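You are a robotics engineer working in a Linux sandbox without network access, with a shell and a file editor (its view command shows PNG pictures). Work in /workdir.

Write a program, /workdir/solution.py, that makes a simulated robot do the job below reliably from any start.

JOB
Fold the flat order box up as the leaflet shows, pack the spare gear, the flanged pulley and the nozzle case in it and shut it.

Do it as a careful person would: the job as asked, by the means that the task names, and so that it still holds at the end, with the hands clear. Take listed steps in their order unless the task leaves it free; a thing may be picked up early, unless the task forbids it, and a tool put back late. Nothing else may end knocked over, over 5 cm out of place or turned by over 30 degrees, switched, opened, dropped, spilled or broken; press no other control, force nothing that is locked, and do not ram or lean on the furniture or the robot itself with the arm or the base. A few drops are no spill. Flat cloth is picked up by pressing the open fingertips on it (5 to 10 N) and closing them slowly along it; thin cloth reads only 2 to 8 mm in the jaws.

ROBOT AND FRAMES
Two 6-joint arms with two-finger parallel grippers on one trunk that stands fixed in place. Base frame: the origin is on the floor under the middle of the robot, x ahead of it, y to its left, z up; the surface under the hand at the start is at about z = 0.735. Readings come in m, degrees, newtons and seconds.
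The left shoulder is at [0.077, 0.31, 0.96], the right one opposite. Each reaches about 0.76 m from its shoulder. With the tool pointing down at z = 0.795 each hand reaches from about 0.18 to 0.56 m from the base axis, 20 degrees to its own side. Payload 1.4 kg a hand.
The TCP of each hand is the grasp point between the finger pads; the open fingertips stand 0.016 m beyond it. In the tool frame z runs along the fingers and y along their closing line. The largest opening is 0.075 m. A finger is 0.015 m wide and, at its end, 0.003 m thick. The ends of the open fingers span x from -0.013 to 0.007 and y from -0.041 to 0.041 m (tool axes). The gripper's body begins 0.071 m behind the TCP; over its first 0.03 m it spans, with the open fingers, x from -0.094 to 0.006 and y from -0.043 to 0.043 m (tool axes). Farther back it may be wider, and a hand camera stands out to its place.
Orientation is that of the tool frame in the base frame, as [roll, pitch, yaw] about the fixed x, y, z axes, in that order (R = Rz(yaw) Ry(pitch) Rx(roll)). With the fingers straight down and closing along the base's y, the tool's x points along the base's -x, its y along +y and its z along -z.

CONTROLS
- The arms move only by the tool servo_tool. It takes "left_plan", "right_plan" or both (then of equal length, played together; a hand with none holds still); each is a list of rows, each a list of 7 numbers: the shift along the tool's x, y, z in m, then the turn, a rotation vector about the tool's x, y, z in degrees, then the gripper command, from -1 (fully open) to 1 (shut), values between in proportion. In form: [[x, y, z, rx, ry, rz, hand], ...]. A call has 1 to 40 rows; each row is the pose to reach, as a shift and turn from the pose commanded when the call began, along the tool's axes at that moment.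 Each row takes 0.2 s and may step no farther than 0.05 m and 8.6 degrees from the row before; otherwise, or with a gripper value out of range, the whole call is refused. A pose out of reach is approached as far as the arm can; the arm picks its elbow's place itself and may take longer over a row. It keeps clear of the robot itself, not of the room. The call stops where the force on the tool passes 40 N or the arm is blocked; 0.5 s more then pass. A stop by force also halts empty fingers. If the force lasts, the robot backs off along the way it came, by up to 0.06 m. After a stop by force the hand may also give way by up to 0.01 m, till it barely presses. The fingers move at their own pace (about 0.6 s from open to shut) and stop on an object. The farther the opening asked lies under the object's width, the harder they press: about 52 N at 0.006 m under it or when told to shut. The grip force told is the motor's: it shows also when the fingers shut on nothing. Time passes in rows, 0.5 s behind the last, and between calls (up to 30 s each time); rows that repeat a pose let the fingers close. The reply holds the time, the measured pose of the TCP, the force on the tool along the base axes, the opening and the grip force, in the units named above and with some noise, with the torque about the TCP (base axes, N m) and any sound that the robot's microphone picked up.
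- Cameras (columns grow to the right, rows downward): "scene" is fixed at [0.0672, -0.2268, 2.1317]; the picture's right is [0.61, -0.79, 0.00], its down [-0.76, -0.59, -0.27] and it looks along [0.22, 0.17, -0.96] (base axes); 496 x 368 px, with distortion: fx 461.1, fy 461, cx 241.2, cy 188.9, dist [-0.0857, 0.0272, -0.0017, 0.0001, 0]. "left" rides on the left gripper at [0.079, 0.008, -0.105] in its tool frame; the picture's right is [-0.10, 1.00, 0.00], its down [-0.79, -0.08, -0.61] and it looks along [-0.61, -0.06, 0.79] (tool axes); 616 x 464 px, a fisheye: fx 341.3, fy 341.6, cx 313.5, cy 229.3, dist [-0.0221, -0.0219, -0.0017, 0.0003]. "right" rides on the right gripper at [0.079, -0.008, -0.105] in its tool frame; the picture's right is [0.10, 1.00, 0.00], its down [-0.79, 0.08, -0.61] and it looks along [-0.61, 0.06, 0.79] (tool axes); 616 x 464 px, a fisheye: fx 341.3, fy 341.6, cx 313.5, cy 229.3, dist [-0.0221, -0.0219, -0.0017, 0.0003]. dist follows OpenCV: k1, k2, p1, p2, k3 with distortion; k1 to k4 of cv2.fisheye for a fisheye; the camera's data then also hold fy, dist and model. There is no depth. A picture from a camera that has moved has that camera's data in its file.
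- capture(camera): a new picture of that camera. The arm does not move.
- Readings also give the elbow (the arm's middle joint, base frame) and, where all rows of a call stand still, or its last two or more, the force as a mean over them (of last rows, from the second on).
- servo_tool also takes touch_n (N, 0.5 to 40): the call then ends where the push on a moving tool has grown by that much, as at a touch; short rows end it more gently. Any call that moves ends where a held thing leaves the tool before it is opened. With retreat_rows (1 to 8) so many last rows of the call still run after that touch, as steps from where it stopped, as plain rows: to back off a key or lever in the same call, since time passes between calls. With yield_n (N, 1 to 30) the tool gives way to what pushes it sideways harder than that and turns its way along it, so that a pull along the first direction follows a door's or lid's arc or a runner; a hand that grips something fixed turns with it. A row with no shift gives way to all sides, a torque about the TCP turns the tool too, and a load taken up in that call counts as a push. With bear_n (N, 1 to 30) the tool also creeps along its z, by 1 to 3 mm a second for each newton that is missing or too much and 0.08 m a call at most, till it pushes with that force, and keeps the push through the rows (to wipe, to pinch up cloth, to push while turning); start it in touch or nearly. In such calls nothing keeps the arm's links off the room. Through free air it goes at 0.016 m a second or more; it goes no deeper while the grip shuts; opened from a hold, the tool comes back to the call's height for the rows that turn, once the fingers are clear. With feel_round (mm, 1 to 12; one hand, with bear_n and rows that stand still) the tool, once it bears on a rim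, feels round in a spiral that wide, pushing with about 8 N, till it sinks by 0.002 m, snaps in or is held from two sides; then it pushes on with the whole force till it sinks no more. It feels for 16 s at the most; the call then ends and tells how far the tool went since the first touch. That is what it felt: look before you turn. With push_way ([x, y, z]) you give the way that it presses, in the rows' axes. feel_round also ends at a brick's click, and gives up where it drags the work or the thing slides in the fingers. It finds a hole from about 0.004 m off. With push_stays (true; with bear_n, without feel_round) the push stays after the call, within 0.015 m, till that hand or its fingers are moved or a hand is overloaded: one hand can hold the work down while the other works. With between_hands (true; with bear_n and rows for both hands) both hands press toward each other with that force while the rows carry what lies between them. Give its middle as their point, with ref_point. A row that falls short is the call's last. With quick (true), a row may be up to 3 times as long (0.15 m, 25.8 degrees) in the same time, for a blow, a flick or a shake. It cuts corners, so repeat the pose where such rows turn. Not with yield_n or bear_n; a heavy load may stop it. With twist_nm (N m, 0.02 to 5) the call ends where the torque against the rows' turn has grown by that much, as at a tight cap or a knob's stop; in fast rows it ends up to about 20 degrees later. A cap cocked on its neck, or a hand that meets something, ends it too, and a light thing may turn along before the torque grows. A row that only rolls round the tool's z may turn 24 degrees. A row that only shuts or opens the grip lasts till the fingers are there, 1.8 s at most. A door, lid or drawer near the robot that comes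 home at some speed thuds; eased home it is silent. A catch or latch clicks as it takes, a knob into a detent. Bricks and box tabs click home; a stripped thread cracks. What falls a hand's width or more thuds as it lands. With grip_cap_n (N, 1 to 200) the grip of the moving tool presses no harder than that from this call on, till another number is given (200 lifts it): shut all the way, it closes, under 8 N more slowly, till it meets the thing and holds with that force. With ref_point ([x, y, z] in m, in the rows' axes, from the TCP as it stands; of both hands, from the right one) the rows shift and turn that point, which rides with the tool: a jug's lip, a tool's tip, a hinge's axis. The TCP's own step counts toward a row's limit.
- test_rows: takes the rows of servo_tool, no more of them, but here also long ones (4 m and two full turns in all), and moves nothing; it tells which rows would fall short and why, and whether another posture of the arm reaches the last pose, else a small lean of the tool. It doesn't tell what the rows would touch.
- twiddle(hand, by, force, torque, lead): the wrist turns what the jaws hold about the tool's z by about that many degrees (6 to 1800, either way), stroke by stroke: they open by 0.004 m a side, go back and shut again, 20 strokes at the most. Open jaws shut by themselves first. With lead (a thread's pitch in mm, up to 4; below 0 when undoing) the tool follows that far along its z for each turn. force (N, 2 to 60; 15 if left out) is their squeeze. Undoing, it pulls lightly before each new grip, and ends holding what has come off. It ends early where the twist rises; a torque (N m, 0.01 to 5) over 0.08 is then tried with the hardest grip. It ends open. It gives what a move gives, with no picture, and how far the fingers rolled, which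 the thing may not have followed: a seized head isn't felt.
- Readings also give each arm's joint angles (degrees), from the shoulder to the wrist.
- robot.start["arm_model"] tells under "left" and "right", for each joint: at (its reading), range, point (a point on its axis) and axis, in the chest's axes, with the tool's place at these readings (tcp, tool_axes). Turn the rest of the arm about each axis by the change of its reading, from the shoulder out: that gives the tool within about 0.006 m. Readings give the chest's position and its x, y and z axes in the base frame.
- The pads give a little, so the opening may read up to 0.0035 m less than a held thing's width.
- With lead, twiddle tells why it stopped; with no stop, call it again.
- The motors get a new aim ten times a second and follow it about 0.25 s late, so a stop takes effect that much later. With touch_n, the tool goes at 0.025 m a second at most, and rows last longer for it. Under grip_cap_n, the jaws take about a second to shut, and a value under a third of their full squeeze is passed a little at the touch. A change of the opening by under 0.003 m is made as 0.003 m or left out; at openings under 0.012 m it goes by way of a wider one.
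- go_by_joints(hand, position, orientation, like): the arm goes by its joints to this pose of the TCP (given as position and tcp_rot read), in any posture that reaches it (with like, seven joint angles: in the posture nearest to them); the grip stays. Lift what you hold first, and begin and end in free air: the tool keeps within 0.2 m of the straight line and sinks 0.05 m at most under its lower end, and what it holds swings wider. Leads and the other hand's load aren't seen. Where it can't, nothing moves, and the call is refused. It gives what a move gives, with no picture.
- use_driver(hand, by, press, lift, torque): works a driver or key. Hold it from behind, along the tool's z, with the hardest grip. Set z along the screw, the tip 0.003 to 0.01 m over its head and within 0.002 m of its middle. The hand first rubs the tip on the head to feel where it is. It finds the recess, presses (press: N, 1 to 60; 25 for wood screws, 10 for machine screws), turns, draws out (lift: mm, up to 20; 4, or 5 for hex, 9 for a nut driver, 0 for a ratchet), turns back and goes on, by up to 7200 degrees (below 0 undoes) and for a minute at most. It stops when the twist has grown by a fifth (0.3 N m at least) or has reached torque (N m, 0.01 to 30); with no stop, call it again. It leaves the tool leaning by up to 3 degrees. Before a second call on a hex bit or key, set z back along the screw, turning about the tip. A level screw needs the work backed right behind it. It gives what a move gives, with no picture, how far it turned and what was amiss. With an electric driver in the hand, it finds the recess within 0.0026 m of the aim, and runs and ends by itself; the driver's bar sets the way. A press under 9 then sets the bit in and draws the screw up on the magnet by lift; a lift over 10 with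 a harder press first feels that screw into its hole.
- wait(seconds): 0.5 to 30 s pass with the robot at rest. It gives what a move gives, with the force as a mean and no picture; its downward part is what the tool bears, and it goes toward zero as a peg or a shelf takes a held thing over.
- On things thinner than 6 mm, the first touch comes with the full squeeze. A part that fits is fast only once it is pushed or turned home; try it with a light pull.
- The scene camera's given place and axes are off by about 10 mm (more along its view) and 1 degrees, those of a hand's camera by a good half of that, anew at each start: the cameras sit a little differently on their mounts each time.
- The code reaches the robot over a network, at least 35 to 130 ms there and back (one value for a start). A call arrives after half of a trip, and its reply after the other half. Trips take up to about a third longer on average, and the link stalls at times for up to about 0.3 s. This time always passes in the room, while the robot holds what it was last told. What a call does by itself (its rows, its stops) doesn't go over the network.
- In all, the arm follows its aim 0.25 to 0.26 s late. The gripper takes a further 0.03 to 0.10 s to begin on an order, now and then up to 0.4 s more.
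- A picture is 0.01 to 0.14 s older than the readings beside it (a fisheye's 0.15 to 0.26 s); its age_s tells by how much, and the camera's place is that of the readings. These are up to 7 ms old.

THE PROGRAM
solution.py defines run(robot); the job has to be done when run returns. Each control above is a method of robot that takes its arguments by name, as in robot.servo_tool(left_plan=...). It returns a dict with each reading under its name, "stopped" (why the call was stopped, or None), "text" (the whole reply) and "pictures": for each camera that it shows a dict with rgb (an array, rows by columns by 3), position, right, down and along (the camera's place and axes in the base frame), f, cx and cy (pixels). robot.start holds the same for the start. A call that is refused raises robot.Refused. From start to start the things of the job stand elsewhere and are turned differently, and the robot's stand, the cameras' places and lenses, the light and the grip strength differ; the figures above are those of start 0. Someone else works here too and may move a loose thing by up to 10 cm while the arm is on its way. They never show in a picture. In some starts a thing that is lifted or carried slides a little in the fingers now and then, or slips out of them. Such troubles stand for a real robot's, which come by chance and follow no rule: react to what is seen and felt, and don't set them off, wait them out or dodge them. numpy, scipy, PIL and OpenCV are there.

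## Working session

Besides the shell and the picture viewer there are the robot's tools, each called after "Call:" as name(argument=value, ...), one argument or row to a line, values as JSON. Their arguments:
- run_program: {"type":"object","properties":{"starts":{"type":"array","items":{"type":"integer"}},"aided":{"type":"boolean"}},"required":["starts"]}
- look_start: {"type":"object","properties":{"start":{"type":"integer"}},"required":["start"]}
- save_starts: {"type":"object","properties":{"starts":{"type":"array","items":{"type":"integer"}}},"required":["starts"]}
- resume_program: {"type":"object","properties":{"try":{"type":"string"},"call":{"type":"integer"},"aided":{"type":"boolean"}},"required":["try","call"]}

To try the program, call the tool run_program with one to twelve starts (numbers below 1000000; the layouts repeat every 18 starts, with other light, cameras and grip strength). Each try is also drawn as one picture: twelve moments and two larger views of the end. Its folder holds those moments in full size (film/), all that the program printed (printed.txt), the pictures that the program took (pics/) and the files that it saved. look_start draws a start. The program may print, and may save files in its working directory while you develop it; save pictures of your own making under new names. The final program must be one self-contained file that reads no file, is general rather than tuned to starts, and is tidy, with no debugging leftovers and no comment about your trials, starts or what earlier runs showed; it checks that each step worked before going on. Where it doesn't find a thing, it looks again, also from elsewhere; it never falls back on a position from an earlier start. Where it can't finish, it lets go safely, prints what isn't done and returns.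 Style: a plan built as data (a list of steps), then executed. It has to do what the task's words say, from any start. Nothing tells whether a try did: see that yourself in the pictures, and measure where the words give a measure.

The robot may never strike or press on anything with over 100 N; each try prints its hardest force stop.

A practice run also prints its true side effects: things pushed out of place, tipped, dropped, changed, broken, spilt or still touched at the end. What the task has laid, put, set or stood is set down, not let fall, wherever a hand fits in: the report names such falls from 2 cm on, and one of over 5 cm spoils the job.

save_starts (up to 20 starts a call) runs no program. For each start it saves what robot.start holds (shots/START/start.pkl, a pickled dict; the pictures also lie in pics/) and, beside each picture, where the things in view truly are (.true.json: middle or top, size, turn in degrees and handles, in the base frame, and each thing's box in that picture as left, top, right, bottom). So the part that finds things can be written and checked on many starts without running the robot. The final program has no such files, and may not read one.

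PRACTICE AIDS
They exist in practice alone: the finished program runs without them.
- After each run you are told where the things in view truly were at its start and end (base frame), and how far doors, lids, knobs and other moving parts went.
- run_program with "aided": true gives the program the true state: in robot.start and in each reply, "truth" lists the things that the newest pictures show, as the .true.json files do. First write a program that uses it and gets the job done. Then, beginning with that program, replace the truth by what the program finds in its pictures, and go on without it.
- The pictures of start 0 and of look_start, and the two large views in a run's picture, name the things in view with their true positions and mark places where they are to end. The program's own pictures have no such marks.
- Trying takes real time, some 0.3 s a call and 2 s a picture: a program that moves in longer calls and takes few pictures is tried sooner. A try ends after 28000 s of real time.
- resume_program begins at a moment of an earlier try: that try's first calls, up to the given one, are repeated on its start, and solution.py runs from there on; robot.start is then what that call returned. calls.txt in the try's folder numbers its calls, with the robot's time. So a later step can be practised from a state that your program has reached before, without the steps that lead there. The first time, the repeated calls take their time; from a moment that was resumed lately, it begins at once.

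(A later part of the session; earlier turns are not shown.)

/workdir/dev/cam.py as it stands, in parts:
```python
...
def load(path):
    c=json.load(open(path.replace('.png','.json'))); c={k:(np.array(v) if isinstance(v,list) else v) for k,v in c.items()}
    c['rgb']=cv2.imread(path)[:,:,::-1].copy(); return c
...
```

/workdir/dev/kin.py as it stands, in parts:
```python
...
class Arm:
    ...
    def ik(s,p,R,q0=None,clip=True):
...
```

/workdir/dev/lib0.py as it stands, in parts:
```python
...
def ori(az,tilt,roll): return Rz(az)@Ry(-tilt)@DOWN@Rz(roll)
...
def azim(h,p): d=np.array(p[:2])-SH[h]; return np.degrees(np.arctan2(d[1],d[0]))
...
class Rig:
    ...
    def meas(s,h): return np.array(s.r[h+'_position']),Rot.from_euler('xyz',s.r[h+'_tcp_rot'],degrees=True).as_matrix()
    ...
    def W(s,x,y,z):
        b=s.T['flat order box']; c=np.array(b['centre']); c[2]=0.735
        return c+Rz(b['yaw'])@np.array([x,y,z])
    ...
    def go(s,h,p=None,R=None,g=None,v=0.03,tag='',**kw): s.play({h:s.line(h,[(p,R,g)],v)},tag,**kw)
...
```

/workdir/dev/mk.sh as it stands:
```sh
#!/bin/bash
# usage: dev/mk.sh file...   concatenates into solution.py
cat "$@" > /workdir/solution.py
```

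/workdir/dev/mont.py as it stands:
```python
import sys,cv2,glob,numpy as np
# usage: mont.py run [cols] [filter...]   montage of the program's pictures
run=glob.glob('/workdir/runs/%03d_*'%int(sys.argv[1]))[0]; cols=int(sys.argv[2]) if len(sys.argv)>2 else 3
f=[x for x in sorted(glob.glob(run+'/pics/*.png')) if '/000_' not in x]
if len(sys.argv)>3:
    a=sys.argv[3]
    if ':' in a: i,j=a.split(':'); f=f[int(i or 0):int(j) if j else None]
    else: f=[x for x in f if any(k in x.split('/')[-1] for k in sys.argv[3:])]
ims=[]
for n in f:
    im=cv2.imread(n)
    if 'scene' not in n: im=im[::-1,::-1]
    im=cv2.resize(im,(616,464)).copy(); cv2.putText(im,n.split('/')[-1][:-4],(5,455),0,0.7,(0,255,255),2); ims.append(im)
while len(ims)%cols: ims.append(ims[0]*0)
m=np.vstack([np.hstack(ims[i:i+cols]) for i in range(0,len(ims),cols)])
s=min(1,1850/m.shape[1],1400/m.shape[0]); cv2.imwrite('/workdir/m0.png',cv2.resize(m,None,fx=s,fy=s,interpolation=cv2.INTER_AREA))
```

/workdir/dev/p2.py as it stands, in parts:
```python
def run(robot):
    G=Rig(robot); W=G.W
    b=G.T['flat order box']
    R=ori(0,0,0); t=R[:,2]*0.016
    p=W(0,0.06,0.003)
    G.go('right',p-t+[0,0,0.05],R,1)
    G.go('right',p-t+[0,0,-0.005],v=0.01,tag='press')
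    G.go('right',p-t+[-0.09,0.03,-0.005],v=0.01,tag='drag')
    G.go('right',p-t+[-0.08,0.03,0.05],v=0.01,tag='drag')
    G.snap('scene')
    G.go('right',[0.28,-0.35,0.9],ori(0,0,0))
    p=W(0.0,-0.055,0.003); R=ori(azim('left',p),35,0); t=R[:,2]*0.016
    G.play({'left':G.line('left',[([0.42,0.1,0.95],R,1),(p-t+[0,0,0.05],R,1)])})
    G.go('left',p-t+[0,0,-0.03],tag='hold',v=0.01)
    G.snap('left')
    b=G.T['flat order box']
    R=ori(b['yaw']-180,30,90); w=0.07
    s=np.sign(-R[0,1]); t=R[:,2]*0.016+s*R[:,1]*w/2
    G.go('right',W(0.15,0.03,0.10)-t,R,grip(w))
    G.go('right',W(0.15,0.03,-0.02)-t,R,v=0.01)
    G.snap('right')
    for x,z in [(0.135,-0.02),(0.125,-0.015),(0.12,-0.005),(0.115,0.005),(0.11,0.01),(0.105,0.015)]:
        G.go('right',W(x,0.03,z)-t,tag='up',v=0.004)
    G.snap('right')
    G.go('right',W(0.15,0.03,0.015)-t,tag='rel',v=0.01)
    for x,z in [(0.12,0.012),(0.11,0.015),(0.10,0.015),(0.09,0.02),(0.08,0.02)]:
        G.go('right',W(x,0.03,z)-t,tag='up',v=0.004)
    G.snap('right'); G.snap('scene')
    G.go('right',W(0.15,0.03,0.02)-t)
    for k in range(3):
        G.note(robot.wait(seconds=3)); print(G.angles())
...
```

```bash
cd /workdir; cut -c1-170 runs/008_start3/printed.txt | head -14; python3 dev/mont.py 8 3 0:8
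```

```text
  2.4  r p [ 0.4863 -0.2417  0.8075] e [-0.4 -0.2 -3.5] [-0.1  0.5  0.2] F [ 0.1  0.1 -0.1] w 0.0 |  box [0.489, -0.182, 0.736] 177.0 t0
  4.1 press r p [ 0.49   -0.2406  0.7558] e [-4.1 -1.3 -6.8] [-0.1  0.6  0.2] F [0.1 0.1 3.8] w 0.0 |  box [0.489, -0.182, 0.736] 177.0 t0
  6.7 drag r p [ 0.4133 -0.2137  0.7535] e [-17.4   1.8  -4.5] [0.  3.1 0. ] F [ 1.6 -0.8  4. ] w 0.0 |  box [0.44, -0.167, 0.736] 176.0 t0
  8.4 drag r p [ 0.4025 -0.2148  0.798 ] e [3.4 2.9 6. ] [ 0.6 -0.8 -0.1] F [-0.3 -0.4 -3. ] w 0.0 |  box [0.44, -0.167, 0.737] 176.0 t0
 10.6  r p [ 0.283  -0.3515  0.8998] e [-3.   1.5  0.2] [0.4 0.1 0.1] F [ 0.4 -0.3  1.5] w 0.0 |  box [0.44, -0.167, 0.737] 176.0 t0
 15.7  l p [ 0.4371 -0.1045  0.8051] e [ 0.5 -0.9 -4. ] [ 0.2 -0.1  0.2] F [-0.5  0.5  0.9] w 0.0 |  box [0.44, -0.167, 0.737] 176.0 t0
 18.1 hold l p [ 0.4485 -0.1183  0.7555] e [-10.9  12.9 -34.4] [3.2 2.6 0.2] F [-3.5  3.5  9.1] w 0.0 |  box [0.447, -0.176, 0.736] 175.0 t0
 21.7  r p [ 0.3185 -0.1939  0.8696] e [-1.3 -0.9 -3.2] [-0.5  0.5  0. ] F [-1.5 -0.5  2.5] w 0.07 |  box [0.448, -0.176, 0.736] 175.0 t0
 24.5  r p [ 0.3195 -0.1935  0.775 ] e [ -1.3  -1.3 -28.6] [-0.4  0.5  0. ] F [-43.7 -16.8  65.1] w 0.07 |  box [0.448, -0.176, 0.737] 175.0 t0
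   !! stopped in row 12 (right hand): the force on the tool passed its limit at 40 N (the readings are from after the stop); the commanded pose is now the measured one ['
 26.1 up r p [ 0.3184 -0.1934  0.7743] e [ 14.7  -2.7 -27.9] [-0.7 -0.7 -1.1] F [-57.9 -23.2  90.5] w 0.07 |  box [0.448, -0.176, 0.737] 175.0 t0
   !! stopped in row 4 (right hand): the force on the tool passed its limit at 53 N (the readings are from after the stop); the commanded pose is now the measured one ['s
 27.6 up r p [ 0.3185 -0.1939  0.774 ] e [ 24.6  -3.  -22.6] [-1.  -0.6 -0.6] F [-54.  -23.6  88.5] w 0.07 |  box [0.448, -0.176, 0.737] 175.0 t0
   !! stopped in row 5 (right hand): the force on the tool passed its limit at 44 N (the readings are from after the stop); the commanded pose is now the measured one ['s
```

View /workdir/m0.png

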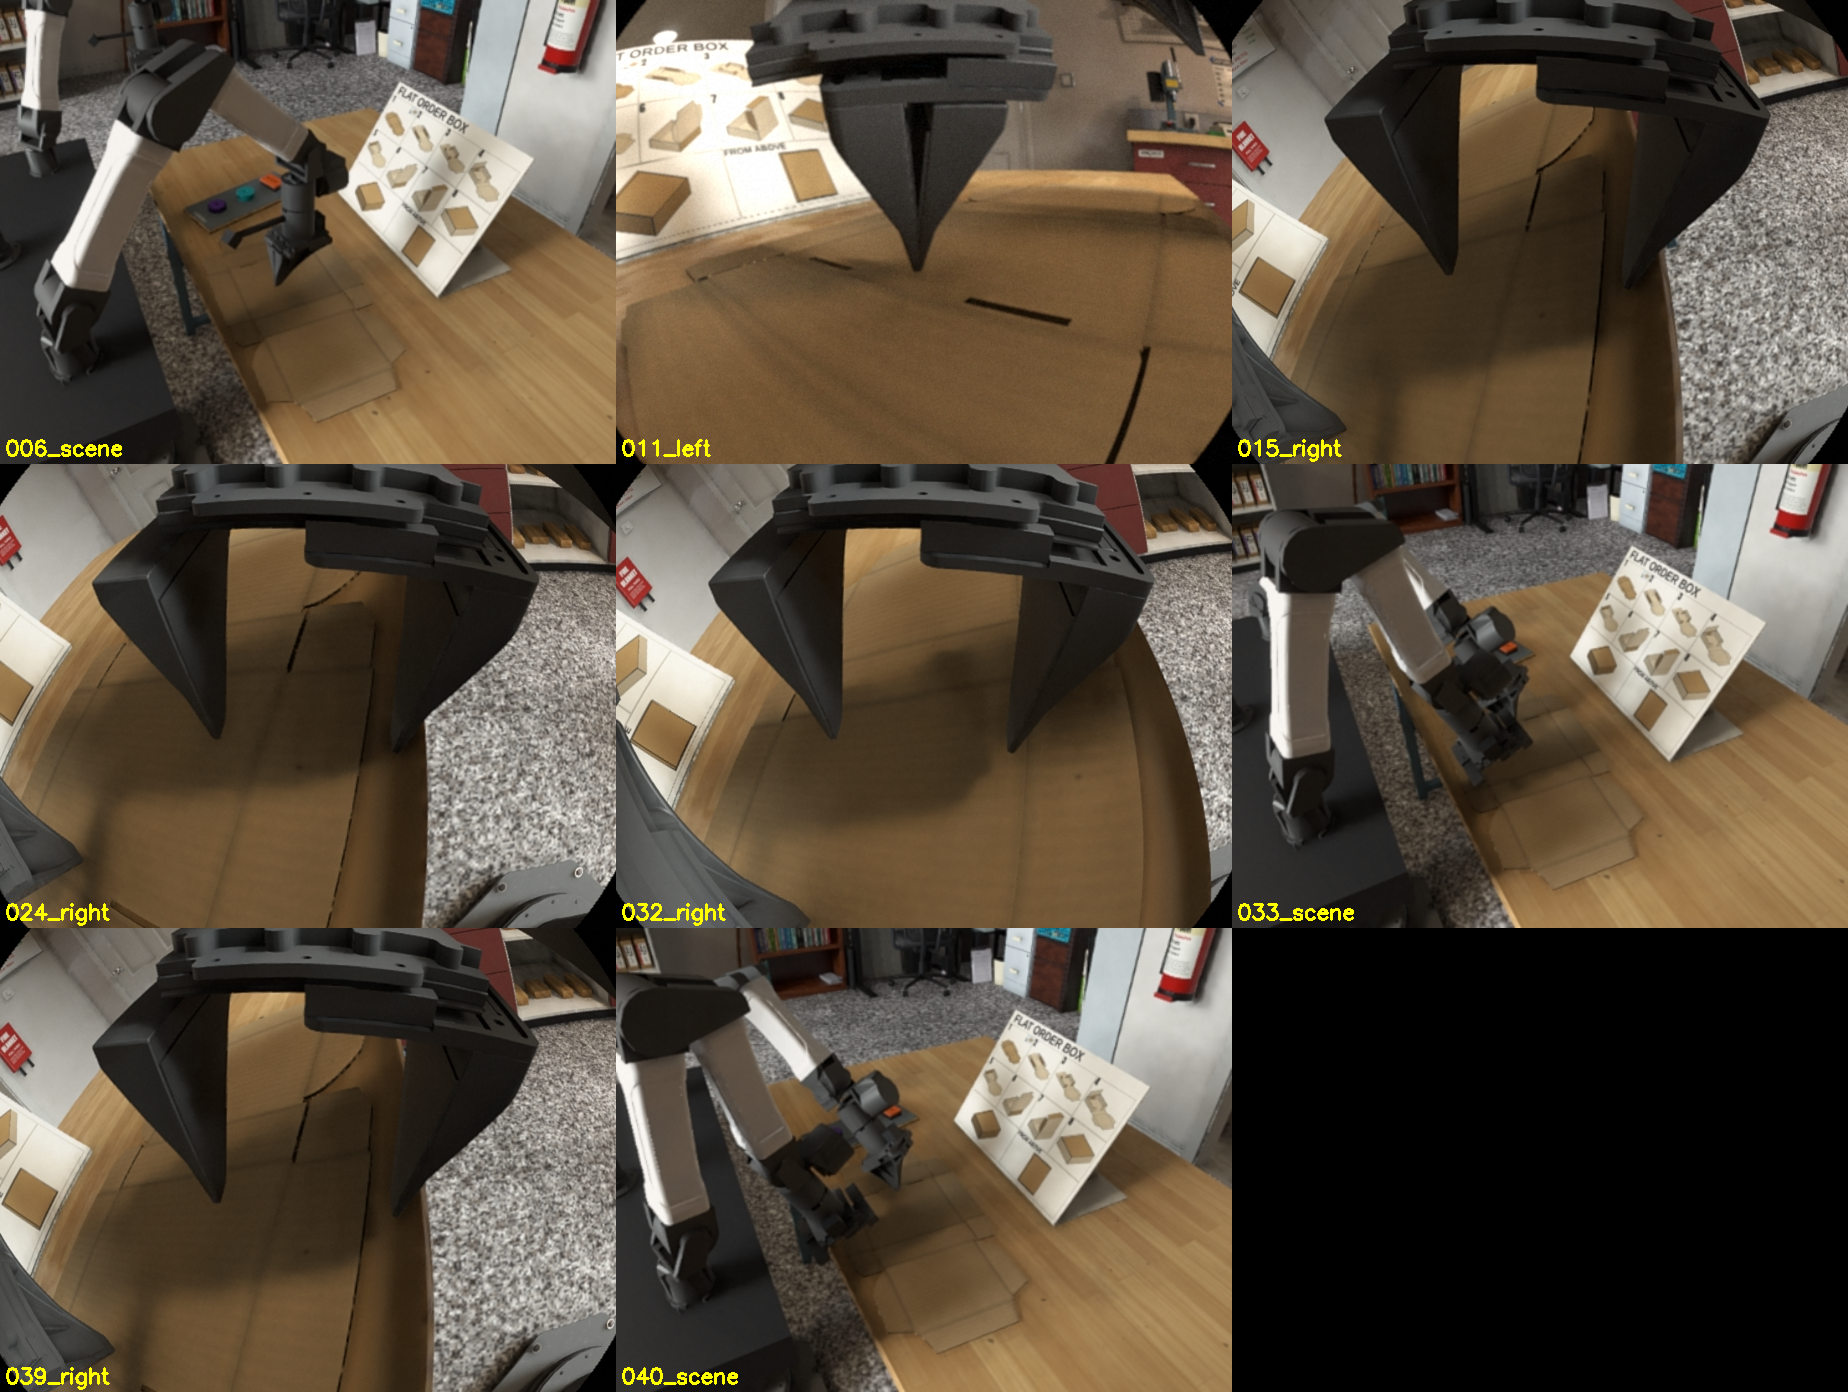

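```bash
cd /workdir; python3 - <<'EOF'
s=open('dev/p2.py').read()
s=s.replace("""    G.go('right',p-t+[-0.09,0.03,-0.005],v=0.01,tag='drag')
    G.go('right',p-t+[-0.08,0.03,0.05],v=0.01,tag='drag')
""","""    for k in range(12):
        d=np.array([0.378,-0.14,0])-W(0,0,0); d[2]=0
        if np.linalg.norm(d)<0.004: break
        G.go('right',G.cmd['right'][0]+d*min(1,0.04/np.linalg.norm(d))+[0,0,-0.0005],v=0.01,tag='drag')
    G.go('right',G.meas('right')[0]+[0,0,0.05],v=0.01,tag='drag')
""").replace("ori(b['yaw']-180,30,90)","ori(b['yaw']-180,25,90)").replace("ori(azim('left',p),35,0)","ori(azim('left',p),30,0)")
open('dev/p2.py','w').write(s)
EOF
dev/mk.sh dev/kin.py dev/lib0.py dev/p2.py
```

```text
(no output)
```

Call:
run_program(
  starts=[3],
  aided=true,
)

```text
start 3: the program ran to its end; ended at 59 s after 38 calls; force stops 0; side effects: order box is still touched; picture: runs/009_start3/film.png
truly, at the start (base frame, m): flat order box middle [0.489, -0.182, 0.736], turned 177.0 degrees; spare gear middle [0.403, 0.12, 0.754], turned -78.0 degrees; flat order box inside top [0.489, -0.184, 0.738], turned 177.0 degrees; flanged pulley middle [0.484, 0.138, 0.754], turned -78.0 degrees; nozzle case middle [0.565, 0.156, 0.754], turned -74.0 degrees; flat order box right side middle [0.373, -0.176, 0.736], turned to 0.0 degrees (shut 90.0, open 0.0); flat order box right front ear middle [0.379, -0.074, 0.736], turned to -0.0 degrees (shut 90.0, open 0.0); flat order box right back ear middle [0.368, -0.276, 0.736], turned to 0.0 degrees (shut 90.0, open 0.0); flat order box front wall middle [0.494, -0.082, 0.736], turned to -0.0 degrees (shut 90.0, open 0.0); flat order box wall top middle [0.496, -0.054, 0.736], turned to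 -0.0 degrees (shut 90.0, open 0.0); flat order box inner wall middle [0.497, -0.028, 0.736], turned to 0.0 degrees (shut 90.0, open 0.0); flat order box back wall middle [0.483, -0.283, 0.736], turned to -0.0 degrees (shut 90.0, open 0.0); flat order box right lid wing middle [0.373, -0.376, 0.736], turned to 0.0 degrees (shut 90.0, open 0.0); flat order box lid middle [0.478, -0.378, 0.736], turned to 0.0 degrees (shut 90.0, open 0.0); flat order box left side middle [0.604, -0.189, 0.736], turned to 0.0 degrees (shut 90.0, open 0.0); flat order box left front ear middle [0.61, -0.087, 0.736], turned to -0.0 degrees (shut 90.0, open 0.0)
truly, at the end (base frame, m): flat order box middle [0.385, -0.151, 0.736], turned 175.0 degrees; flat order box inside top [0.385, -0.152, 0.738], turned 175.0 degrees; flanged pulley middle [0.484, 0.138, 0.754], turned -78.0 degrees; nozzle case middle [0.565, 0.156, 0.754], turned -74.0 degrees; flat order box front wall middle [0.393, -0.05, 0.737], turned to 0.0 degrees (shut 90.0, open 0.0); flat order box right side middle [0.27, -0.141, 0.736], turned to -0.3 degrees (shut 90.0, open 0.0); flat order box wall top middle [0.395, -0.023, 0.737], turned to 0.0 degrees (shut 90.0, open 0.0); flat order box right back ear middle [0.262, -0.241, 0.737], turned to 0.8 degrees (shut 90.0, open 0.0); flat order box inner wall middle [0.397, 0.004, 0.737], turned to 0.0 degrees (shut 90.0, open 0.0); flat order box right front ear middle [0.278, -0.039, 0.737], turned to 1.9 degrees (shut 90.0, open 0.0); flat order box left front ear middle [0.508, -0.058, 0.737], turned to 0.0 degrees (shut 90.0, open 0.0); flat order box left side middle [0.5, -0.16, 0.737], turned to 1.4 degrees (shut 90.0, open 0.0); flat order box back wall middle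 [0.377, -0.251, 0.737], turned to 0.0 degrees (shut 90.0, open 0.0); flat order box right lid wing middle [0.264, -0.341, 0.737], turned to 0.0 degrees (shut 90.0, open 0.0); flat order box left back ear middle [0.492, -0.26, 0.738], turned to 1.3 degrees (shut 90.0, open 0.0); flat order box lid middle [0.369, -0.346, 0.737], turned to -0.0 degrees (shut 90.0, open 0.0)
truly, parts that move: flat order box right side turns from 90 (shut) to 0 (open) degrees: 0 at the start, -38.9 to 0.1 on the way, -0.3 at the end; flat order box right front ear turns from 90 (shut) to 0 (open) degrees: -0 at the start, -0 to 4.2 on the way, 1.9 at the end; flat order box right back ear turns from 90 (shut) to 0 (open) degrees: 0 at the start, 0 to 0.8 on the way, 0.8 at the end; flat order box front wall turns from 90 (shut) to 0 (open) degrees: -0 at the start, -0 to -0 on the way, 0 at the end; flat order box wall top turns from 90 (shut) to 0 (open) degrees: -0 at the start, -0 to -0 on the way, 0 at the end; flat order box inner wall turns from 90 (shut) to 0 (open) degrees: 0 at the start, 0 to 0 on the way, 0 at the end; flat order box back wall turns from 90 (shut) to 0 (open) degrees: -0 at the start, -0 to 2.9 on the way, 0 at the end; flat order box right lid wing turns from 90 (shut) to 0 (open) degrees: 0 at the start, 0 to 0 on the way, 0 at the end
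 ls=1 lbe=3 box [0.381, -0.149, 0.742] 176.0 t3
 36.0 up r p [ 0.2741 -0.1735  0.754 ] e [10.   1.2  5.3] [ 0.1 -1.8 -0.2] F [-0.3  0.7 -1. ] w 0.0703 | rs=-29 rfe=4 rbe=1 bw=2 ls=1 lbe=2 box [0.382, -0.149, 0.741] 176.0 t2
 37.2 up r p [ 0.2738 -0.1736  0.7607] e [16.3  1.   8.6] [ 0.2 -3.4 -1. ] F [ 0.7  2.5 -6.9] w 0.0706 | rs=-22 rfe=3 rbe=1 bw=1 ls=2 lbe=1 box [0.383, -0.149, 0.74] 176.0 t2
 38.1 up r p [ 0.2744 -0.1738  0.7628] e [21.7  0.8 11.5] [ 0.1 -4.6 -1.2] F [  1.2   3.6 -10.3] w 0.0706 | rs=-18 rfe=3 rbe=1 ls=2 lbe=1 box [0.384, -0.15, 0.739] 176.0 t2
 39.1 up r p [ 0.2778 -0.1746  0.7664] e [24.3  0.3 12.9] [ 0.  -5.1 -1.4] F [  1.4   4.3 -12.1] w 0.0706 | rs=-12 rfe=2 rbe=1 ls=1 lbe=1 box [0.384, -0.15, 0.738] 176.0 t1
 40.7 rel r p [ 0.2652 -0.1758  0.775 ] e [-8.   4.6  4.3] [ 0.5 -0.9  0. ] F [ 14.    7.1 -31.7] w 0.0703 | rs=-3 rfe=2 rbe=1 ls=1 lbe=1 box [0.385, -0.15, 0.737] 175.0 t0
   !! None ['right hand out of reach, approached as far as the arm can: row 5 (row 5: joint 6 at its end (1 is at the shoulder); short by 0.01 m and 0.0 degrees)']
 42.4 up r p [ 0.2889 -0.1702  0.7789] e [-1.2 -1.  -2.6] [-0.2  1.1  0.2] F [-1.9 -1.3  5.6] w 0.0703 | rs=-2 rfe=2 rbe=1 ls=1 lbe=1 box [0.385, -0.15, 0.737] 175.0 t0
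 43.7 up r p [ 0.2987 -0.1712  0.7816] e [-1.  -0.8 -2.3] [-0.1  0.9  0.2] F [-1.1 -0.8  3.4] w 0.0703 | rs=-2 rfe=2 rbe=1 ls=1 lbe=1 box [0.385, -0.15, 0.737] 175.0 t0
 44.8 up r p [ 0.3083 -0.1713  0.7816] e [-0.6 -1.6 -2.3] [-0.1  0.9  0.2] F [-0.5 -0.4  2. ] w 0.0703 | rs=-1 rfe=2 rbe=1 ls=1 lbe=1 box [0.385, -0.15, 0.737] 175.0 t0
 46.0 up r p [ 0.3185 -0.1729  0.7862] e [-0.9 -0.9 -1.9] [-0.1  0.8  0.2] F [ 0.2 -0.   0.4] w 0.0703 | rs=-1 rfe=2 rbe=1 ls=1 lbe=1 llw=1 box [0.385, -0.15, 0.737] 175.0 t0
 47.1 up r p [ 0.3287 -0.1737  0.7866] e [-1.1 -1.  -2.3] [-0.1  0.9  0.2] F [ 0.2 -0.   0.4] w 0.0703 | rfe=2 rbe=1 ls=1 lbe=1 llw=1 box [0.385, -0.15, 0.737] 175.0 t0
 48.4  r p [ 0.2724 -0.1692  0.7859] e [-14.5   0.6  -1.6] [-0.5  0.3 -0.4] F [  6.4   2.9 -12. ] w 0.0703 | rfe=2 rbe=1 ls=1 lbe=1 box [0.385, -0.15, 0.737] 175.0 t0
   !! None ['right hand out of reach, approached as far as the arm can: row 3 (row 3: joint 6 at its end (1 is at the shoulder); short by 0.013 m and 0.0 degrees)']
rfe=2 rbe=1 ls=1 lbe=1 box [0.385, -0.15, 0.737] 175.0 t0
rfe=2 rbe=1 ls=1 lbe=1 box [0.385, -0.151, 0.736] 175.0 t0
rfe=2 rbe=1 ls=1 lbe=1 box [0.385, -0.151, 0.736] 175.0 t0
rfe=2 rbe=1 ls=1 lbe=1 box [0.385, -0.151, 0.736] 175.0 t0
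```

```bash
cd /workdir; cut -c1-190 runs/009_start3/printed.txt | head -20; python3 dev/mont.py 9 3 2:8
```

```text
  2.3  r p [ 0.4859 -0.2409  0.8078] e [-0.  -1.  -3.8] [-0.1  0.7  0.1] F [ 0.1  0.2 -1.1] w 0.0 |  box [0.489, -0.182, 0.736] 177.0 t0
  4.1 press r p [ 0.4893 -0.2401  0.7555] e [-3.4 -1.8 -6.5] [-0.1  0.9  0.1] F [0.2 0.2 1.8] w 0.0 |  box [0.489, -0.182, 0.736] 177.0 t0
  5.6 drag r p [ 0.4639 -0.2297  0.7534] e [-15.5   1.9  -4.9] [ 0.1  2.9 -0.1] F [ 1.4 -0.6  3.2] w 0.0 |  box [0.474, -0.178, 0.736] 177.0 t0
  7.2 drag r p [ 0.428  -0.2154  0.7533] e [-16.7   2.4  -5.3] [ 0.3  3.3 -0.1] F [ 1.6 -0.9  3.1] w 0.0 |  box [0.449, -0.169, 0.736] 177.0 t0
  8.7 drag r p [ 0.393  -0.1995  0.754 ] e [-18.8   1.6  -6.5] [0.3 3.6 0. ] F [ 1.8 -1.1  4.5] w 0.0 |  box [0.421, -0.157, 0.736] 176.0 t0
 10.2 drag r p [ 0.3593 -0.1839  0.7543] e [-22.3   0.7  -7.3] [ 0.2  4.5 -0.1] F [ 2.2 -1.3  5. ] w 0.0 |  box [0.394, -0.145, 0.736] 176.0 t0
 11.2 drag r p [ 0.3465 -0.1778  0.7541] e [-25.5  -0.4  -7.6] [0.1 4.8 0. ] F [ 2.5 -1.5  7. ] w 0.0 |  box [0.383, -0.141, 0.736] 177.0 t0
 11.9 drag r p [ 0.341  -0.1758  0.7541] e [-25.   -1.4  -8.1] [-0.   4.9 -0. ] F [ 2.4 -1.3  6.7] w 0.0 |  box [0.378, -0.139, 0.736] 177.0 t0
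 13.9 drag r p [ 0.3383 -0.1766  0.7988] e [2.7 0.8 5.3] [ 0.7 -0.5 -0. ] F [-0.3 -0.  -3.5] w 0.0 |  box [0.377, -0.139, 0.736] 177.0 t0
 15.9  r p [ 0.279  -0.3509  0.8968] e [1.  0.9 3.2] [ 0.3 -0.6  0.1] F [-0.2 -0.4 -2.1] w 0.0 |  box [0.377, -0.139, 0.736] 177.0 t0
 20.8  l p [ 0.3729 -0.0752  0.8032] e [ 1.9 -2.7 -1.3] [-0.  -0.1  0.3] F [ 0.  -0.1 -0.6] w 0.0 |  box [0.377, -0.139, 0.736] 177.0 t0
 23.2 hold l p [ 0.3842 -0.0909  0.7554] e [ -9.4  13.  -33.5] [3.  2.4 0.2] F [-3.9  4.4 12.1] w 0.0 |  box [0.385, -0.149, 0.736] 176.0 t0
 26.6  r p [ 0.261  -0.1789  0.8685] e [-2.8  8.7 -4.2] [ 0.4 -1.  -4.8] F [-3.6 -2.4  7.9] w 0.0703 |  box [0.385, -0.149, 0.736] 176.0 t0
   !! None ['right hand out of reach, approached as far as the arm can: row 14 (row 14: joint 6 at its end (1 is at the shoulder); short by 0.009 m and 4.0 degrees)']
 27.5  r p [ 0.2608 -0.1791  0.8588] e [  -2.6    8.9 -114.5] [ 0.4 -0.6 -4.5] F [-130.8  -77.   234.4] w 0.0703 |  box [0.385, -0.149, 0.736] 176.0 t0
   !! None ['right hand out of reach, approached as far as the arm can: row 2 (row 2: joint 6 at its end (1 is at the shoulder); short by 0.01 m and 1.0 degrees)']
 34.0 up r p [ 0.2742 -0.1724  0.749 ] e [-1.1  1.1 -4.7] [0.1 0.9 0.3] F [-6.6 -4.2 15.1] w 0.07 | rs=-39 rfe=4 rbe=1 bw=3 ls=1 lbe=3 box [0.381, -0.149, 0.742] 176.0 t3
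 34.9 up r p [ 0.2751 -0.1738  0.7496] e [ 4.   1.9 -0.3] [-0.   0.2  0.4] F [-6.1 -3.6 15.3] w 0.0703 | rs=-38 rfe=4 rbe=1 bw=3 ls=1 lbe=3 box [0.381, -0.149, 0.742] 176.0 t3
 36.0 up r p [ 0.2741 -0.1735  0.754 ] e [10.   1.2  5.3] [ 0.1 -1.8 -0.2] F [-0.3  0.7 -1. ] w 0.0703 | rs=-29 rfe=4 rbe=1 bw=2 ls=1 lbe=2 box [0.382, -0.149, 0.741] 176.0 t2
 37.2 up r p [ 0.2738 -0.1736  0.7607] e [16.3  1.   8.6] [ 0.2 -3.4 -1. ] F [ 0.7  2.5 -6.9] w 0.0706 | rs=-22 rfe=3 rbe=1 bw=1 ls=2 lbe=1 box [0.383, -0.149, 0.74] 176.0 t2
```

View /workdir/m0.png

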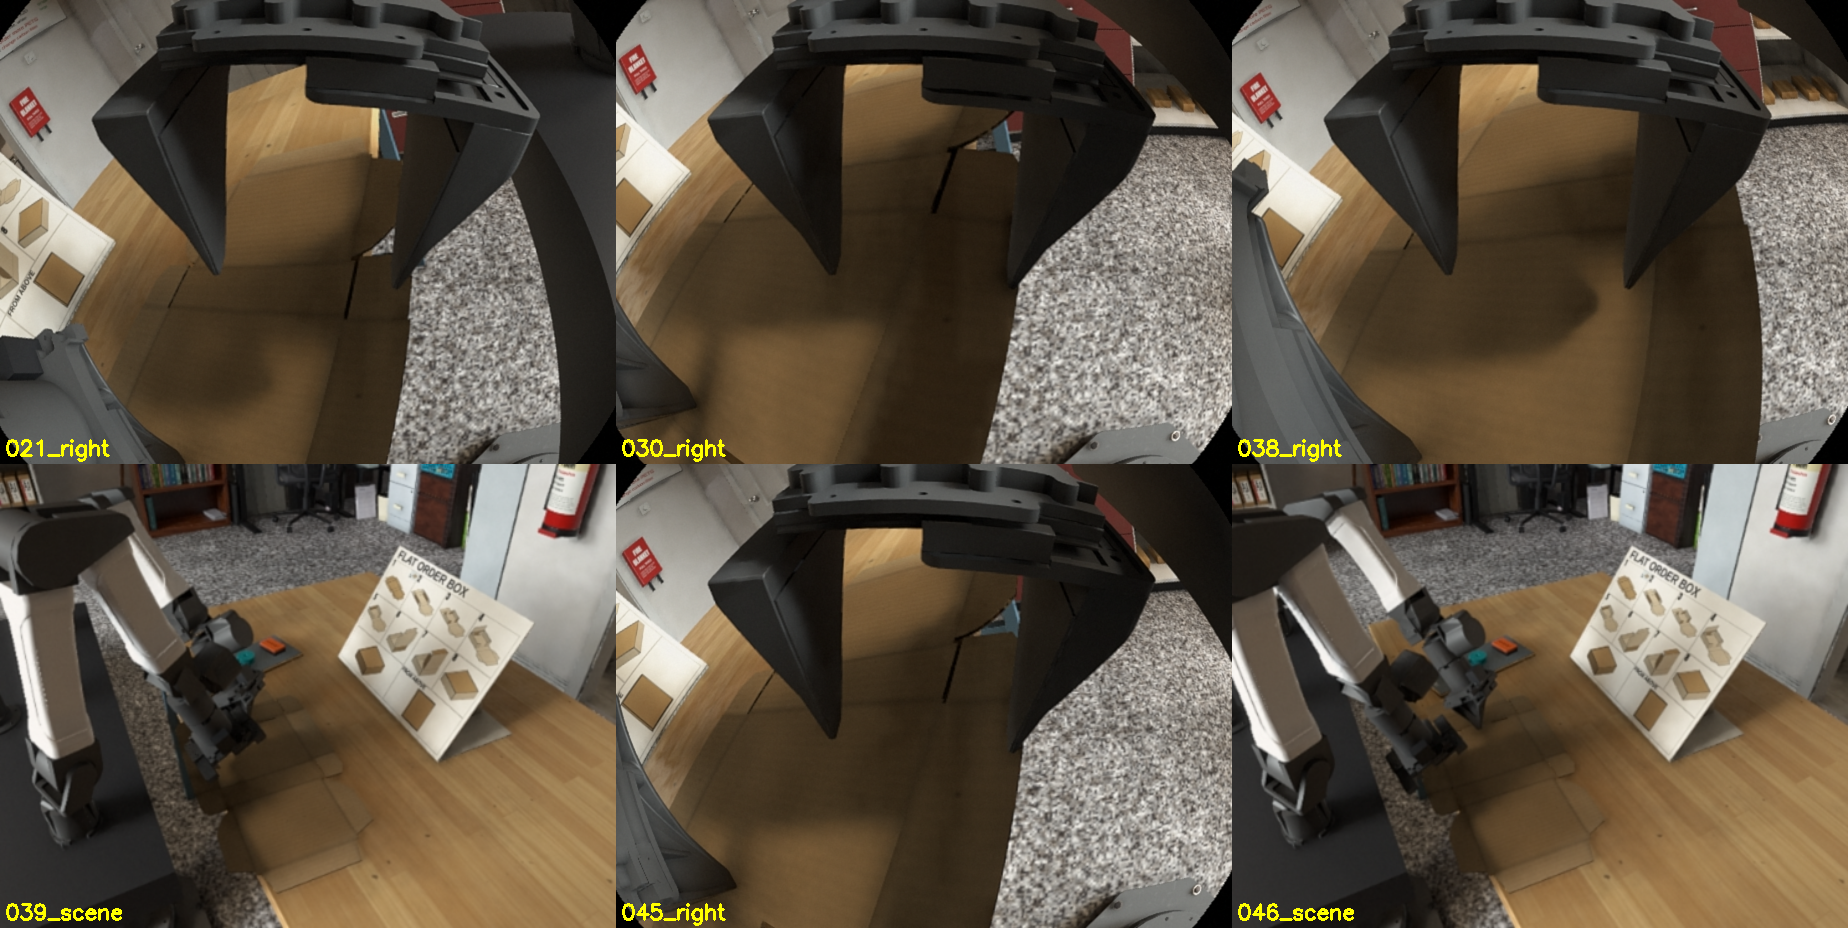

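```bash
cd /workdir; sed -i "s/ori(b\['yaw'\]-180,25,90)/ori(b['yaw']-180,22,-90)/" dev/p2.py; dev/mk.sh dev/kin.py dev/lib0.py dev/p2.py; python3 -c "
exec(open('solution.py').read())
st=pickle.load(open('shots/3/start.pkl','rb')); a=Arm(st,'right')
for r in (90,-90): print(a.ik(np.array([0.258,-0.17,0.75]),ori(-4,22,r),[20,20,140,0,90,r],clip=False))
"
```

```text
(array([ 34.3502,  11.7342, 167.1331, -16.4433, 103.438 , 126.2548]), np.float64(2.2427588114465105e-07))
(array([ 52.0866,  19.9912, 150.4937,  -3.1884, 108.1068, -35.9555]), np.float64(9.821594555893388e-09))
```

Call:
run_program(
  starts=[3],
  aided=true,
)

```text
start 3: the program ran to its end; ended at 53 s after 38 calls; force stops 0; side effects: order box is still touched; picture: runs/010_start3/film.png
truly, at the start (base frame, m): flat order box middle [0.489, -0.182, 0.736], turned 177.0 degrees; spare gear middle [0.403, 0.12, 0.754], turned -78.0 degrees; flat order box inside top [0.489, -0.184, 0.738], turned 177.0 degrees; flanged pulley middle [0.484, 0.138, 0.754], turned -78.0 degrees; nozzle case middle [0.565, 0.156, 0.754], turned -74.0 degrees; flat order box right side middle [0.373, -0.176, 0.736], turned to 0.0 degrees (shut 90.0, open 0.0); flat order box right front ear middle [0.379, -0.074, 0.736], turned to -0.0 degrees (shut 90.0, open 0.0); flat order box right back ear middle [0.368, -0.276, 0.736], turned to 0.0 degrees (shut 90.0, open 0.0); flat order box front wall middle [0.494, -0.082, 0.736], turned to -0.0 degrees (shut 90.0, open 0.0); flat order box wall top middle [0.496, -0.054, 0.736], turned to -0.0 degrees (shut 90.0, open 0.0); flat order box inner wall middle [0.497, -0.028, 0.736], turned to 0.0 degrees (shut 90.0, open 0.0); flat order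 box back wall middle [0.483, -0.283, 0.736], turned to -0.0 degrees (shut 90.0, open 0.0); flat order box right lid wing middle [0.373, -0.376, 0.736], turned to 0.0 degrees (shut 90.0, open 0.0); flat order box lid middle [0.478, -0.378, 0.736], turned to 0.0 degrees (shut 90.0, open 0.0); flat order box left side middle [0.604, -0.189, 0.736], turned to 0.0 degrees (shut 90.0, open 0.0); flat order box left front ear middle [0.61, -0.087, 0.736], turned to -0.0 degrees (shut 90.0, open 0.0)
truly, at the end (base frame, m): flat order box middle [0.399, -0.158, 0.736], turned 179.0 degrees; flat order box inside top [0.399, -0.16, 0.738], turned 179.0 degrees; flanged pulley middle [0.484, 0.138, 0.754], turned -78.0 degrees; nozzle case middle [0.565, 0.156, 0.754], turned -74.0 degrees; flat order box front wall middle [0.401, -0.057, 0.737], turned to 0.8 degrees (shut 90.0, open 0.0); flat order box right side middle [0.284, -0.156, 0.737], turned to 0.3 degrees (shut 90.0, open 0.0); flat order box wall top middle [0.401, -0.03, 0.737], turned to 0.0 degrees (shut 90.0, open 0.0); flat order box right back ear middle [0.282, -0.257, 0.737], turned to 0.2 degrees (shut 90.0, open 0.0); flat order box inner wall middle [0.402, -0.003, 0.738], turned to 0.0 degrees (shut 90.0, open 0.0); flat order box right front ear middle [0.285, -0.054, 0.737], turned to 1.2 degrees (shut 90.0, open 0.0); flat order box left front ear middle [0.516, -0.058, 0.737], turned to 1.1 degrees (shut 90.0, open 0.0); flat order box left side middle [0.515, -0.16, 0.737], turned to 0.1 degrees (shut 90.0, open 0.0); flat order box back wall middle [0.398, -0.259, 0.736], turned to -0.0 degrees (shut 90.0, open 0.0); flat order box right lid wing middle [0.291, -0.356, 0.737], turned to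 0.0 degrees (shut 90.0, open 0.0); flat order box lid middle [0.396, -0.354, 0.736], turned to -0.0 degrees (shut 90.0, open 0.0); flat order box left back ear middle [0.513, -0.26, 0.737], turned to 0.1 degrees (shut 90.0, open 0.0)
truly, parts that move: flat order box right side turns from 90 (shut) to 0 (open) degrees: 0 at the start, 0 to 5.4 on the way, 0.3 at the end; flat order box right front ear turns from 90 (shut) to 0 (open) degrees: -0 at the start, -0 to 1.2 on the way, 1.2 at the end; flat order box right back ear turns from 90 (shut) to 0 (open) degrees: 0 at the start, 0 to 0.2 on the way, 0.2 at the end; flat order box front wall turns from 90 (shut) to 0 (open) degrees: -0 at the start, -0 to 0.8 on the way, 0.8 at the end; flat order box wall top turns from 90 (shut) to 0 (open) degrees: -0 at the start, -0 to -0 on the way, 0 at the end; flat order box inner wall turns from 90 (shut) to 0 (open) degrees: 0 at the start, 0 to 0 on the way, 0 at the end; flat order box back wall turns from 90 (shut) to 0 (open) degrees: -0 at the start, -0.7 to -0 on the way, -0 at the end; flat order box right lid wing turns from 90 (shut) to 0 (open) degrees: 0 at the start, 0 to 0 on the way, 0 at the end
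(row 1: the arm would meet the other arm; short by 0.004 m and 0.0 degrees)']
 36.2 up r p [ 0.2833 -0.1849  0.7488] e [34.  -1.2 29.1] [0. 0. 0.] F [-7.8  9.9 22.1] w 0.0706 | rs=5 fw=0 bw=-1 lfe=0 box [0.397, -0.157, 0.737] 178.0 t0
   !! None ['right hand out of reach, approached as far as the arm can: row 1 (row 1: the arm would meet the other arm; short by 0.004 m and 0.0 degrees)']
 37.6 rel r p [ 0.2808 -0.1789  0.7818] e [-8.4 -5.6 -3.9] [-1.1  1.6 -0.5] F [ 1.7  0.  -1.4] w 0.0703 | rfe=1 fw=1 lfe=1 box [0.399, -0.158, 0.737] 179.0 t0
 38.6 up r p [ 0.2839 -0.1786  0.7829] e [ 20.9 -10.1  -8. ] [-1.3  1.8 -0.4] F [-19.1   9.9  40.6] w 0.0703 | rfe=1 fw=1 lfe=1 box [0.399, -0.158, 0.737] 179.0 t0
   !! None ['right hand out of reach, approached as far as the arm can: row 2 (row 2: the arm would meet the other arm; short by 0.003 m and 0.0 degrees)']
 39.3 up r p [ 0.284  -0.1786  0.7828] e [ 30.8 -10.2  -4.9] [0.  0.  0.1] F [-26.2  12.2  53.6] w 0.0703 | rfe=1 fw=1 lfe=1 box [0.399, -0.158, 0.737] 179.0 t0
   !! None ['right hand out of reach, approached as far as the arm can: row 1 (row 1: the arm would meet the other arm; short by 0.003 m and 0.0 degrees)']
 40.1 up r p [ 0.284  -0.1786  0.7828] e [ 40.8 -10.4  -4.9] [0. 0. 0.] F [-30.6  14.4  62.4] w 0.0703 | rfe=1 fw=1 lfe=1 box [0.399, -0.158, 0.737] 179.0 t0
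   !! None ['right hand out of reach, approached as far as the arm can: row 1 (row 1: the arm would meet the other arm; short by 0.004 m and 0.0 degrees)']
 40.8 up r p [ 0.2841 -0.1786  0.7829] e [ 50.7 -10.6   0. ] [0.  0.1 0. ] F [-33.   16.4  67.8] w 0.0703 | rfe=1 fw=1 lfe=1 box [0.399, -0.158, 0.736] 179.0 t0
   !! None ['right hand out of reach, approached as far as the arm can: row 1 (row 1: the arm would meet the other arm; short by 0.004 m and 0.0 degrees)']
 41.6 up r p [ 0.2841 -0.1786  0.7829] e [ 60.7 -10.8   0. ] [0. 0. 0.] F [-36.9  18.3  75.3] w 0.0703 | rfe=1 fw=1 lfe=1 box [0.399, -0.158, 0.736] 179.0 t0
   !! None ['right hand out of reach, approached as far as the arm can: row 1 (row 1: the arm would meet the other arm; short by 0.004 m and 0.0 degrees)']
 42.4  r p [ 0.2768 -0.1871  0.7823] e [-2.  -1.   0.6] [ 0.1 -0.1  0. ] F [ 0.6 -0.2 -1.1] w 0.0703 | rfe=1 fw=1 lfe=1 box [0.399, -0.158, 0.736] 179.0 t0
rfe=1 fw=1 lfe=1 box [0.399, -0.158, 0.736] 179.0 t0
rfe=1 fw=1 lfe=1 box [0.399, -0.158, 0.736] 179.0 t0
rfe=1 fw=1 lfe=1 box [0.399, -0.158, 0.736] 179.0 t0
rfe=1 fw=1 lfe=1 box [0.399, -0.158, 0.736] 179.0 t0
```

```bash
cd /workdir; sed -i "s/ori(b\['yaw'\]-180,22,-90)/ori(b['yaw']-180,22,90)/; s/\[0.378,-0.14,0\]/[0.374,-0.2,0]/; s/W(x,0.03,z)/W(x,0.05,z)/g; s/W(0.15,0.03,/W(0.155,0.05,/g; s/p=W(0.0,-0.055,0.003)/p=W(-0.02,-0.065,0.003)/; s/G.go('right',\[0.28,-0.35,0.9\]/G.go('right',[0.26,-0.35,0.9]/" dev/p2.py; dev/mk.sh dev/kin.py dev/lib0.py dev/p2.py
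```

```text
(no output)
```

Call:
run_program(
  starts=[3],
  aided=true,
)

```text
start 3: the program ran to its end; ended at 58 s after 38 calls; force stops 0; side effects: order box is still touched; picture: runs/011_start3/film.png
truly, at the start (base frame, m): flat order box middle [0.489, -0.182, 0.736], turned 177.0 degrees; spare gear middle [0.403, 0.12, 0.754], turned -78.0 degrees; flat order box inside top [0.489, -0.184, 0.738], turned 177.0 degrees; flanged pulley middle [0.484, 0.138, 0.754], turned -78.0 degrees; nozzle case middle [0.565, 0.156, 0.754], turned -74.0 degrees; flat order box right side middle [0.373, -0.176, 0.736], turned to 0.0 degrees (shut 90.0, open 0.0); flat order box right front ear middle [0.379, -0.074, 0.736], turned to -0.0 degrees (shut 90.0, open 0.0); flat order box right back ear middle [0.368, -0.276, 0.736], turned to 0.0 degrees (shut 90.0, open 0.0); flat order box front wall middle [0.494, -0.082, 0.736], turned to -0.0 degrees (shut 90.0, open 0.0); flat order box wall top middle [0.496, -0.054, 0.736], turned to -0.0 degrees (shut 90.0, open 0.0); flat order box inner wall middle [0.497, -0.028, 0.736], turned to 0.0 degrees (shut 90.0, open 0.0); flat order box back wall middle [0.483, -0.283, 0.736], turned to -0.0 degrees (shut 90.0, open 0.0); flat order box right lid wing middle [0.373, -0.376, 0.736], turned to 0.0 degrees (shut 90.0, open 0.0); flat order box lid middle [0.478, -0.378, 0.736], turned to 0.0 degrees (shut 90.0, open 0.0); flat order box left side middle [0.604, -0.189, 0.736], turned to 0.0 degrees (shut 90.0, open 0.0); flat order box left front ear middle [0.61, -0.087, 0.736], turned to -0.0 degrees (shut 90.0, open 0.0)
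truly, at the end (base frame, m): flat order box middle [0.382, -0.209, 0.737], turned 175.0 degrees; spare gear middle [0.403, 0.12, 0.754], turned -78.0 degrees; flat order box inside top [0.382, -0.211, 0.738], turned 175.0 degrees; nozzle case middle [0.565, 0.156, 0.754], turned -74.0 degrees; flat order box front wall middle [0.391, -0.109, 0.737], turned to 0.2 degrees (shut 90.0, open 0.0); flat order box wall top middle [0.394, -0.081, 0.737], turned to 0.0 degrees (shut 90.0, open 0.0); flat order box right side middle [0.267, -0.198, 0.736], turned to -1.8 degrees (shut 90.0, open 0.0); flat order box right back ear middle [0.258, -0.298, 0.736], turned to 0.1 degrees (shut 90.0, open 0.0); flat order box inner wall middle [0.396, -0.055, 0.737], turned to 0.0 degrees (shut 90.0, open 0.0); flat order box left front ear middle [0.506, -0.118, 0.737], turned to 0.0 degrees (shut 90.0, open 0.0); flat order box left side middle [0.497, -0.22, 0.737], turned to 1.0 degrees (shut 90.0, open 0.0); flat order box right front ear middle [0.276, -0.096, 0.737], turned to 1.6 degrees (shut 90.0, open 0.0); flat order box back wall middle [0.373, -0.309, 0.737], turned to 0.0 degrees (shut 90.0, open 0.0); flat order box right lid wing middle [0.259, -0.398, 0.737], turned to 0.0 degrees (shut 90.0, open 0.0); flat order box left back ear middle [0.488, -0.319, 0.738], turned to 1.3 degrees (shut 90.0, open 0.0); flat order box lid middle [0.364, -0.404, 0.737], turned to -0.0 degrees (shut 90.0, open 0.0)
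truly, parts that move: flat order box right side turns from 90 (shut) to 0 (open) degrees: 0 at the start, -21.3 to 0.1 on the way, -1.8 at the end; flat order box right front ear turns from 90 (shut) to 0 (open) degrees: -0 at the start, -0 to 2.9 on the way, 1.6 at the end; flat order box right back ear turns from 90 (shut) to 0 (open) degrees: 0 at the start, 0 to 0.1 on the way, 0.1 at the end; flat order box front wall turns from 90 (shut) to 0 (open) degrees: -0 at the start, -0 to 0.2 on the way, 0.2 at the end; flat order box wall top turns from 90 (shut) to 0 (open) degrees: -0 at the start, -0 to -0 on the way, 0 at the end; flat order box inner wall turns from 90 (shut) to 0 (open) degrees: 0 at the start, 0 to 0 on the way, 0 at the end; flat order box back wall turns from 90 (shut) to 0 (open) degrees: -0 at the start, -0 to 1.9 on the way, 0 at the end; flat order box right lid wing turns from 90 (shut) to 0 (open) degrees: 0 at the start, 0 to 0 on the way, 0 at the end
! None ["right hand out of reach, approached as far as the arm can: row 1 (row 1: the arm would meet the robot's body; short by 0.004 m and 0.0 degrees)"]
 34.7 up r p [ 0.2761 -0.2498  0.7574] e [7.4 0.1 0.5] [-0.  -1.2  0.2] F [-4.1 -1.7  7.4] w 0.0703 | rs=-21 rfe=3 bw=2 ls=1 lbe=2 box [0.38, -0.208, 0.739] 175.0 t2
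 35.8 up r p [ 0.2759 -0.25    0.7625] e [11.5 -0.1  5.4] [ 0.  -2.2 -0. ] F [ 0.8  1.  -4.5] w 0.0706 | rs=-14 rfe=2 bw=1 ls=1 lbe=1 box [0.381, -0.208, 0.738] 175.0 t1
 36.8 up r p [ 0.2767 -0.2502  0.7653] e [16.7 -0.3  7.6] [-0.1 -3.3 -0.3] F [-0.4  0.8 -2.9] w 0.0706 | rs=-12 rfe=2 ls=1 lbe=1 box [0.381, -0.208, 0.738] 175.0 t1
 37.7 up r p [ 0.2806 -0.2498  0.7693] e [17.8 -1.2  8.6] [-0.1 -3.5 -0.4] F [ 1.5  2.  -8.4] w 0.0706 | rs=-4 rfe=2 ls=1 lbe=1 box [0.381, -0.208, 0.737] 175.0 t0
 39.7 rel r p [ 0.253  -0.2475  0.7774] e [-4.4  0.9  0.5] [-0.  -0.1 -0. ] F [-0.5 -0.6  2.7] w 0.0703 | rs=-3 rfe=2 ls=1 lbe=1 box [0.381, -0.208, 0.737] 175.0 t0
   !! None ["right hand out of reach, approached as far as the arm can: row 6 (row 6: the arm would meet the robot's body; short by 0.004 m and 0.0 degrees)"]
 41.9 up r p [ 0.2787 -0.2504  0.7732] e [4.8 0.7 1.7] [ 0.4 -0.4  0.4] F [ 2.4  0.9 -6.1] w 0.0703 | rs=-2 rfe=2 ls=1 lbe=1 box [0.381, -0.208, 0.737] 175.0 t0
 43.0 up r p [ 0.291  -0.2511  0.777 ] e [2.4 0.6 0.9] [0.3 0.2 0.4] F [ 3.2  1.1 -6.8] w 0.0703 | rs=-2 rfe=2 ls=1 lbe=1 box [0.381, -0.208, 0.737] 175.0 t0
 44.1 up r p [ 0.3007 -0.2512  0.777 ] e [ 2.7 -0.2  0.9] [0.4 0.1 0.4] F [  4.7   1.9 -10.6] w 0.0703 | rs=-2 rfe=2 ls=1 lbe=1 box [0.381, -0.209, 0.737] 175.0 t0
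 45.3 up r p [ 0.3112 -0.2538  0.7821] e [2.1 0.5 0.8] [0.3 0.2 0.4] F [ 2.8  0.9 -5.8] w 0.0703 | rs=-2 rfe=2 ls=1 lbe=1 box [0.381, -0.209, 0.737] 175.0 t0
 46.4 up r p [ 0.3208 -0.2544  0.7818] e [2.5 0.3 1.1] [0.3 0.1 0.4] F [ 3.   1.1 -6.4] w 0.0703 | rs=-2 rfe=2 ls=1 lbe=1 box [0.382, -0.209, 0.737] 175.0 t0
 47.7  r p [ 0.2519 -0.2474  0.7824] e [-2.3 -0.2  0.5] [ 0.1 -0.4 -0. ] F [ 1.4  0.6 -2.8] w 0.0703 | rs=-2 rfe=2 ls=1 lbe=1 box [0.382, -0.209, 0.737] 175.0 t0
   !! None ["right hand out of reach, approached as far as the arm can: row 3 (row 3: the arm would meet the robot's body; short by 0.003 m and 0.0 degrees)"]
rs=-2 rfe=2 ls=1 lbe=1 box [0.382, -0.209, 0.737] 175.0 t0
rs=-2 rfe=2 ls=1 lbe=1 box [0.382, -0.209, 0.737] 175.0 t0
rs=-2 rfe=2 ls=1 lbe=1 box [0.382, -0.209, 0.737] 175.0 t0
rs=-2 rfe=2 ls=1 lbe=1 box [0.382, -0.209, 0.737] 175.0 t0
```

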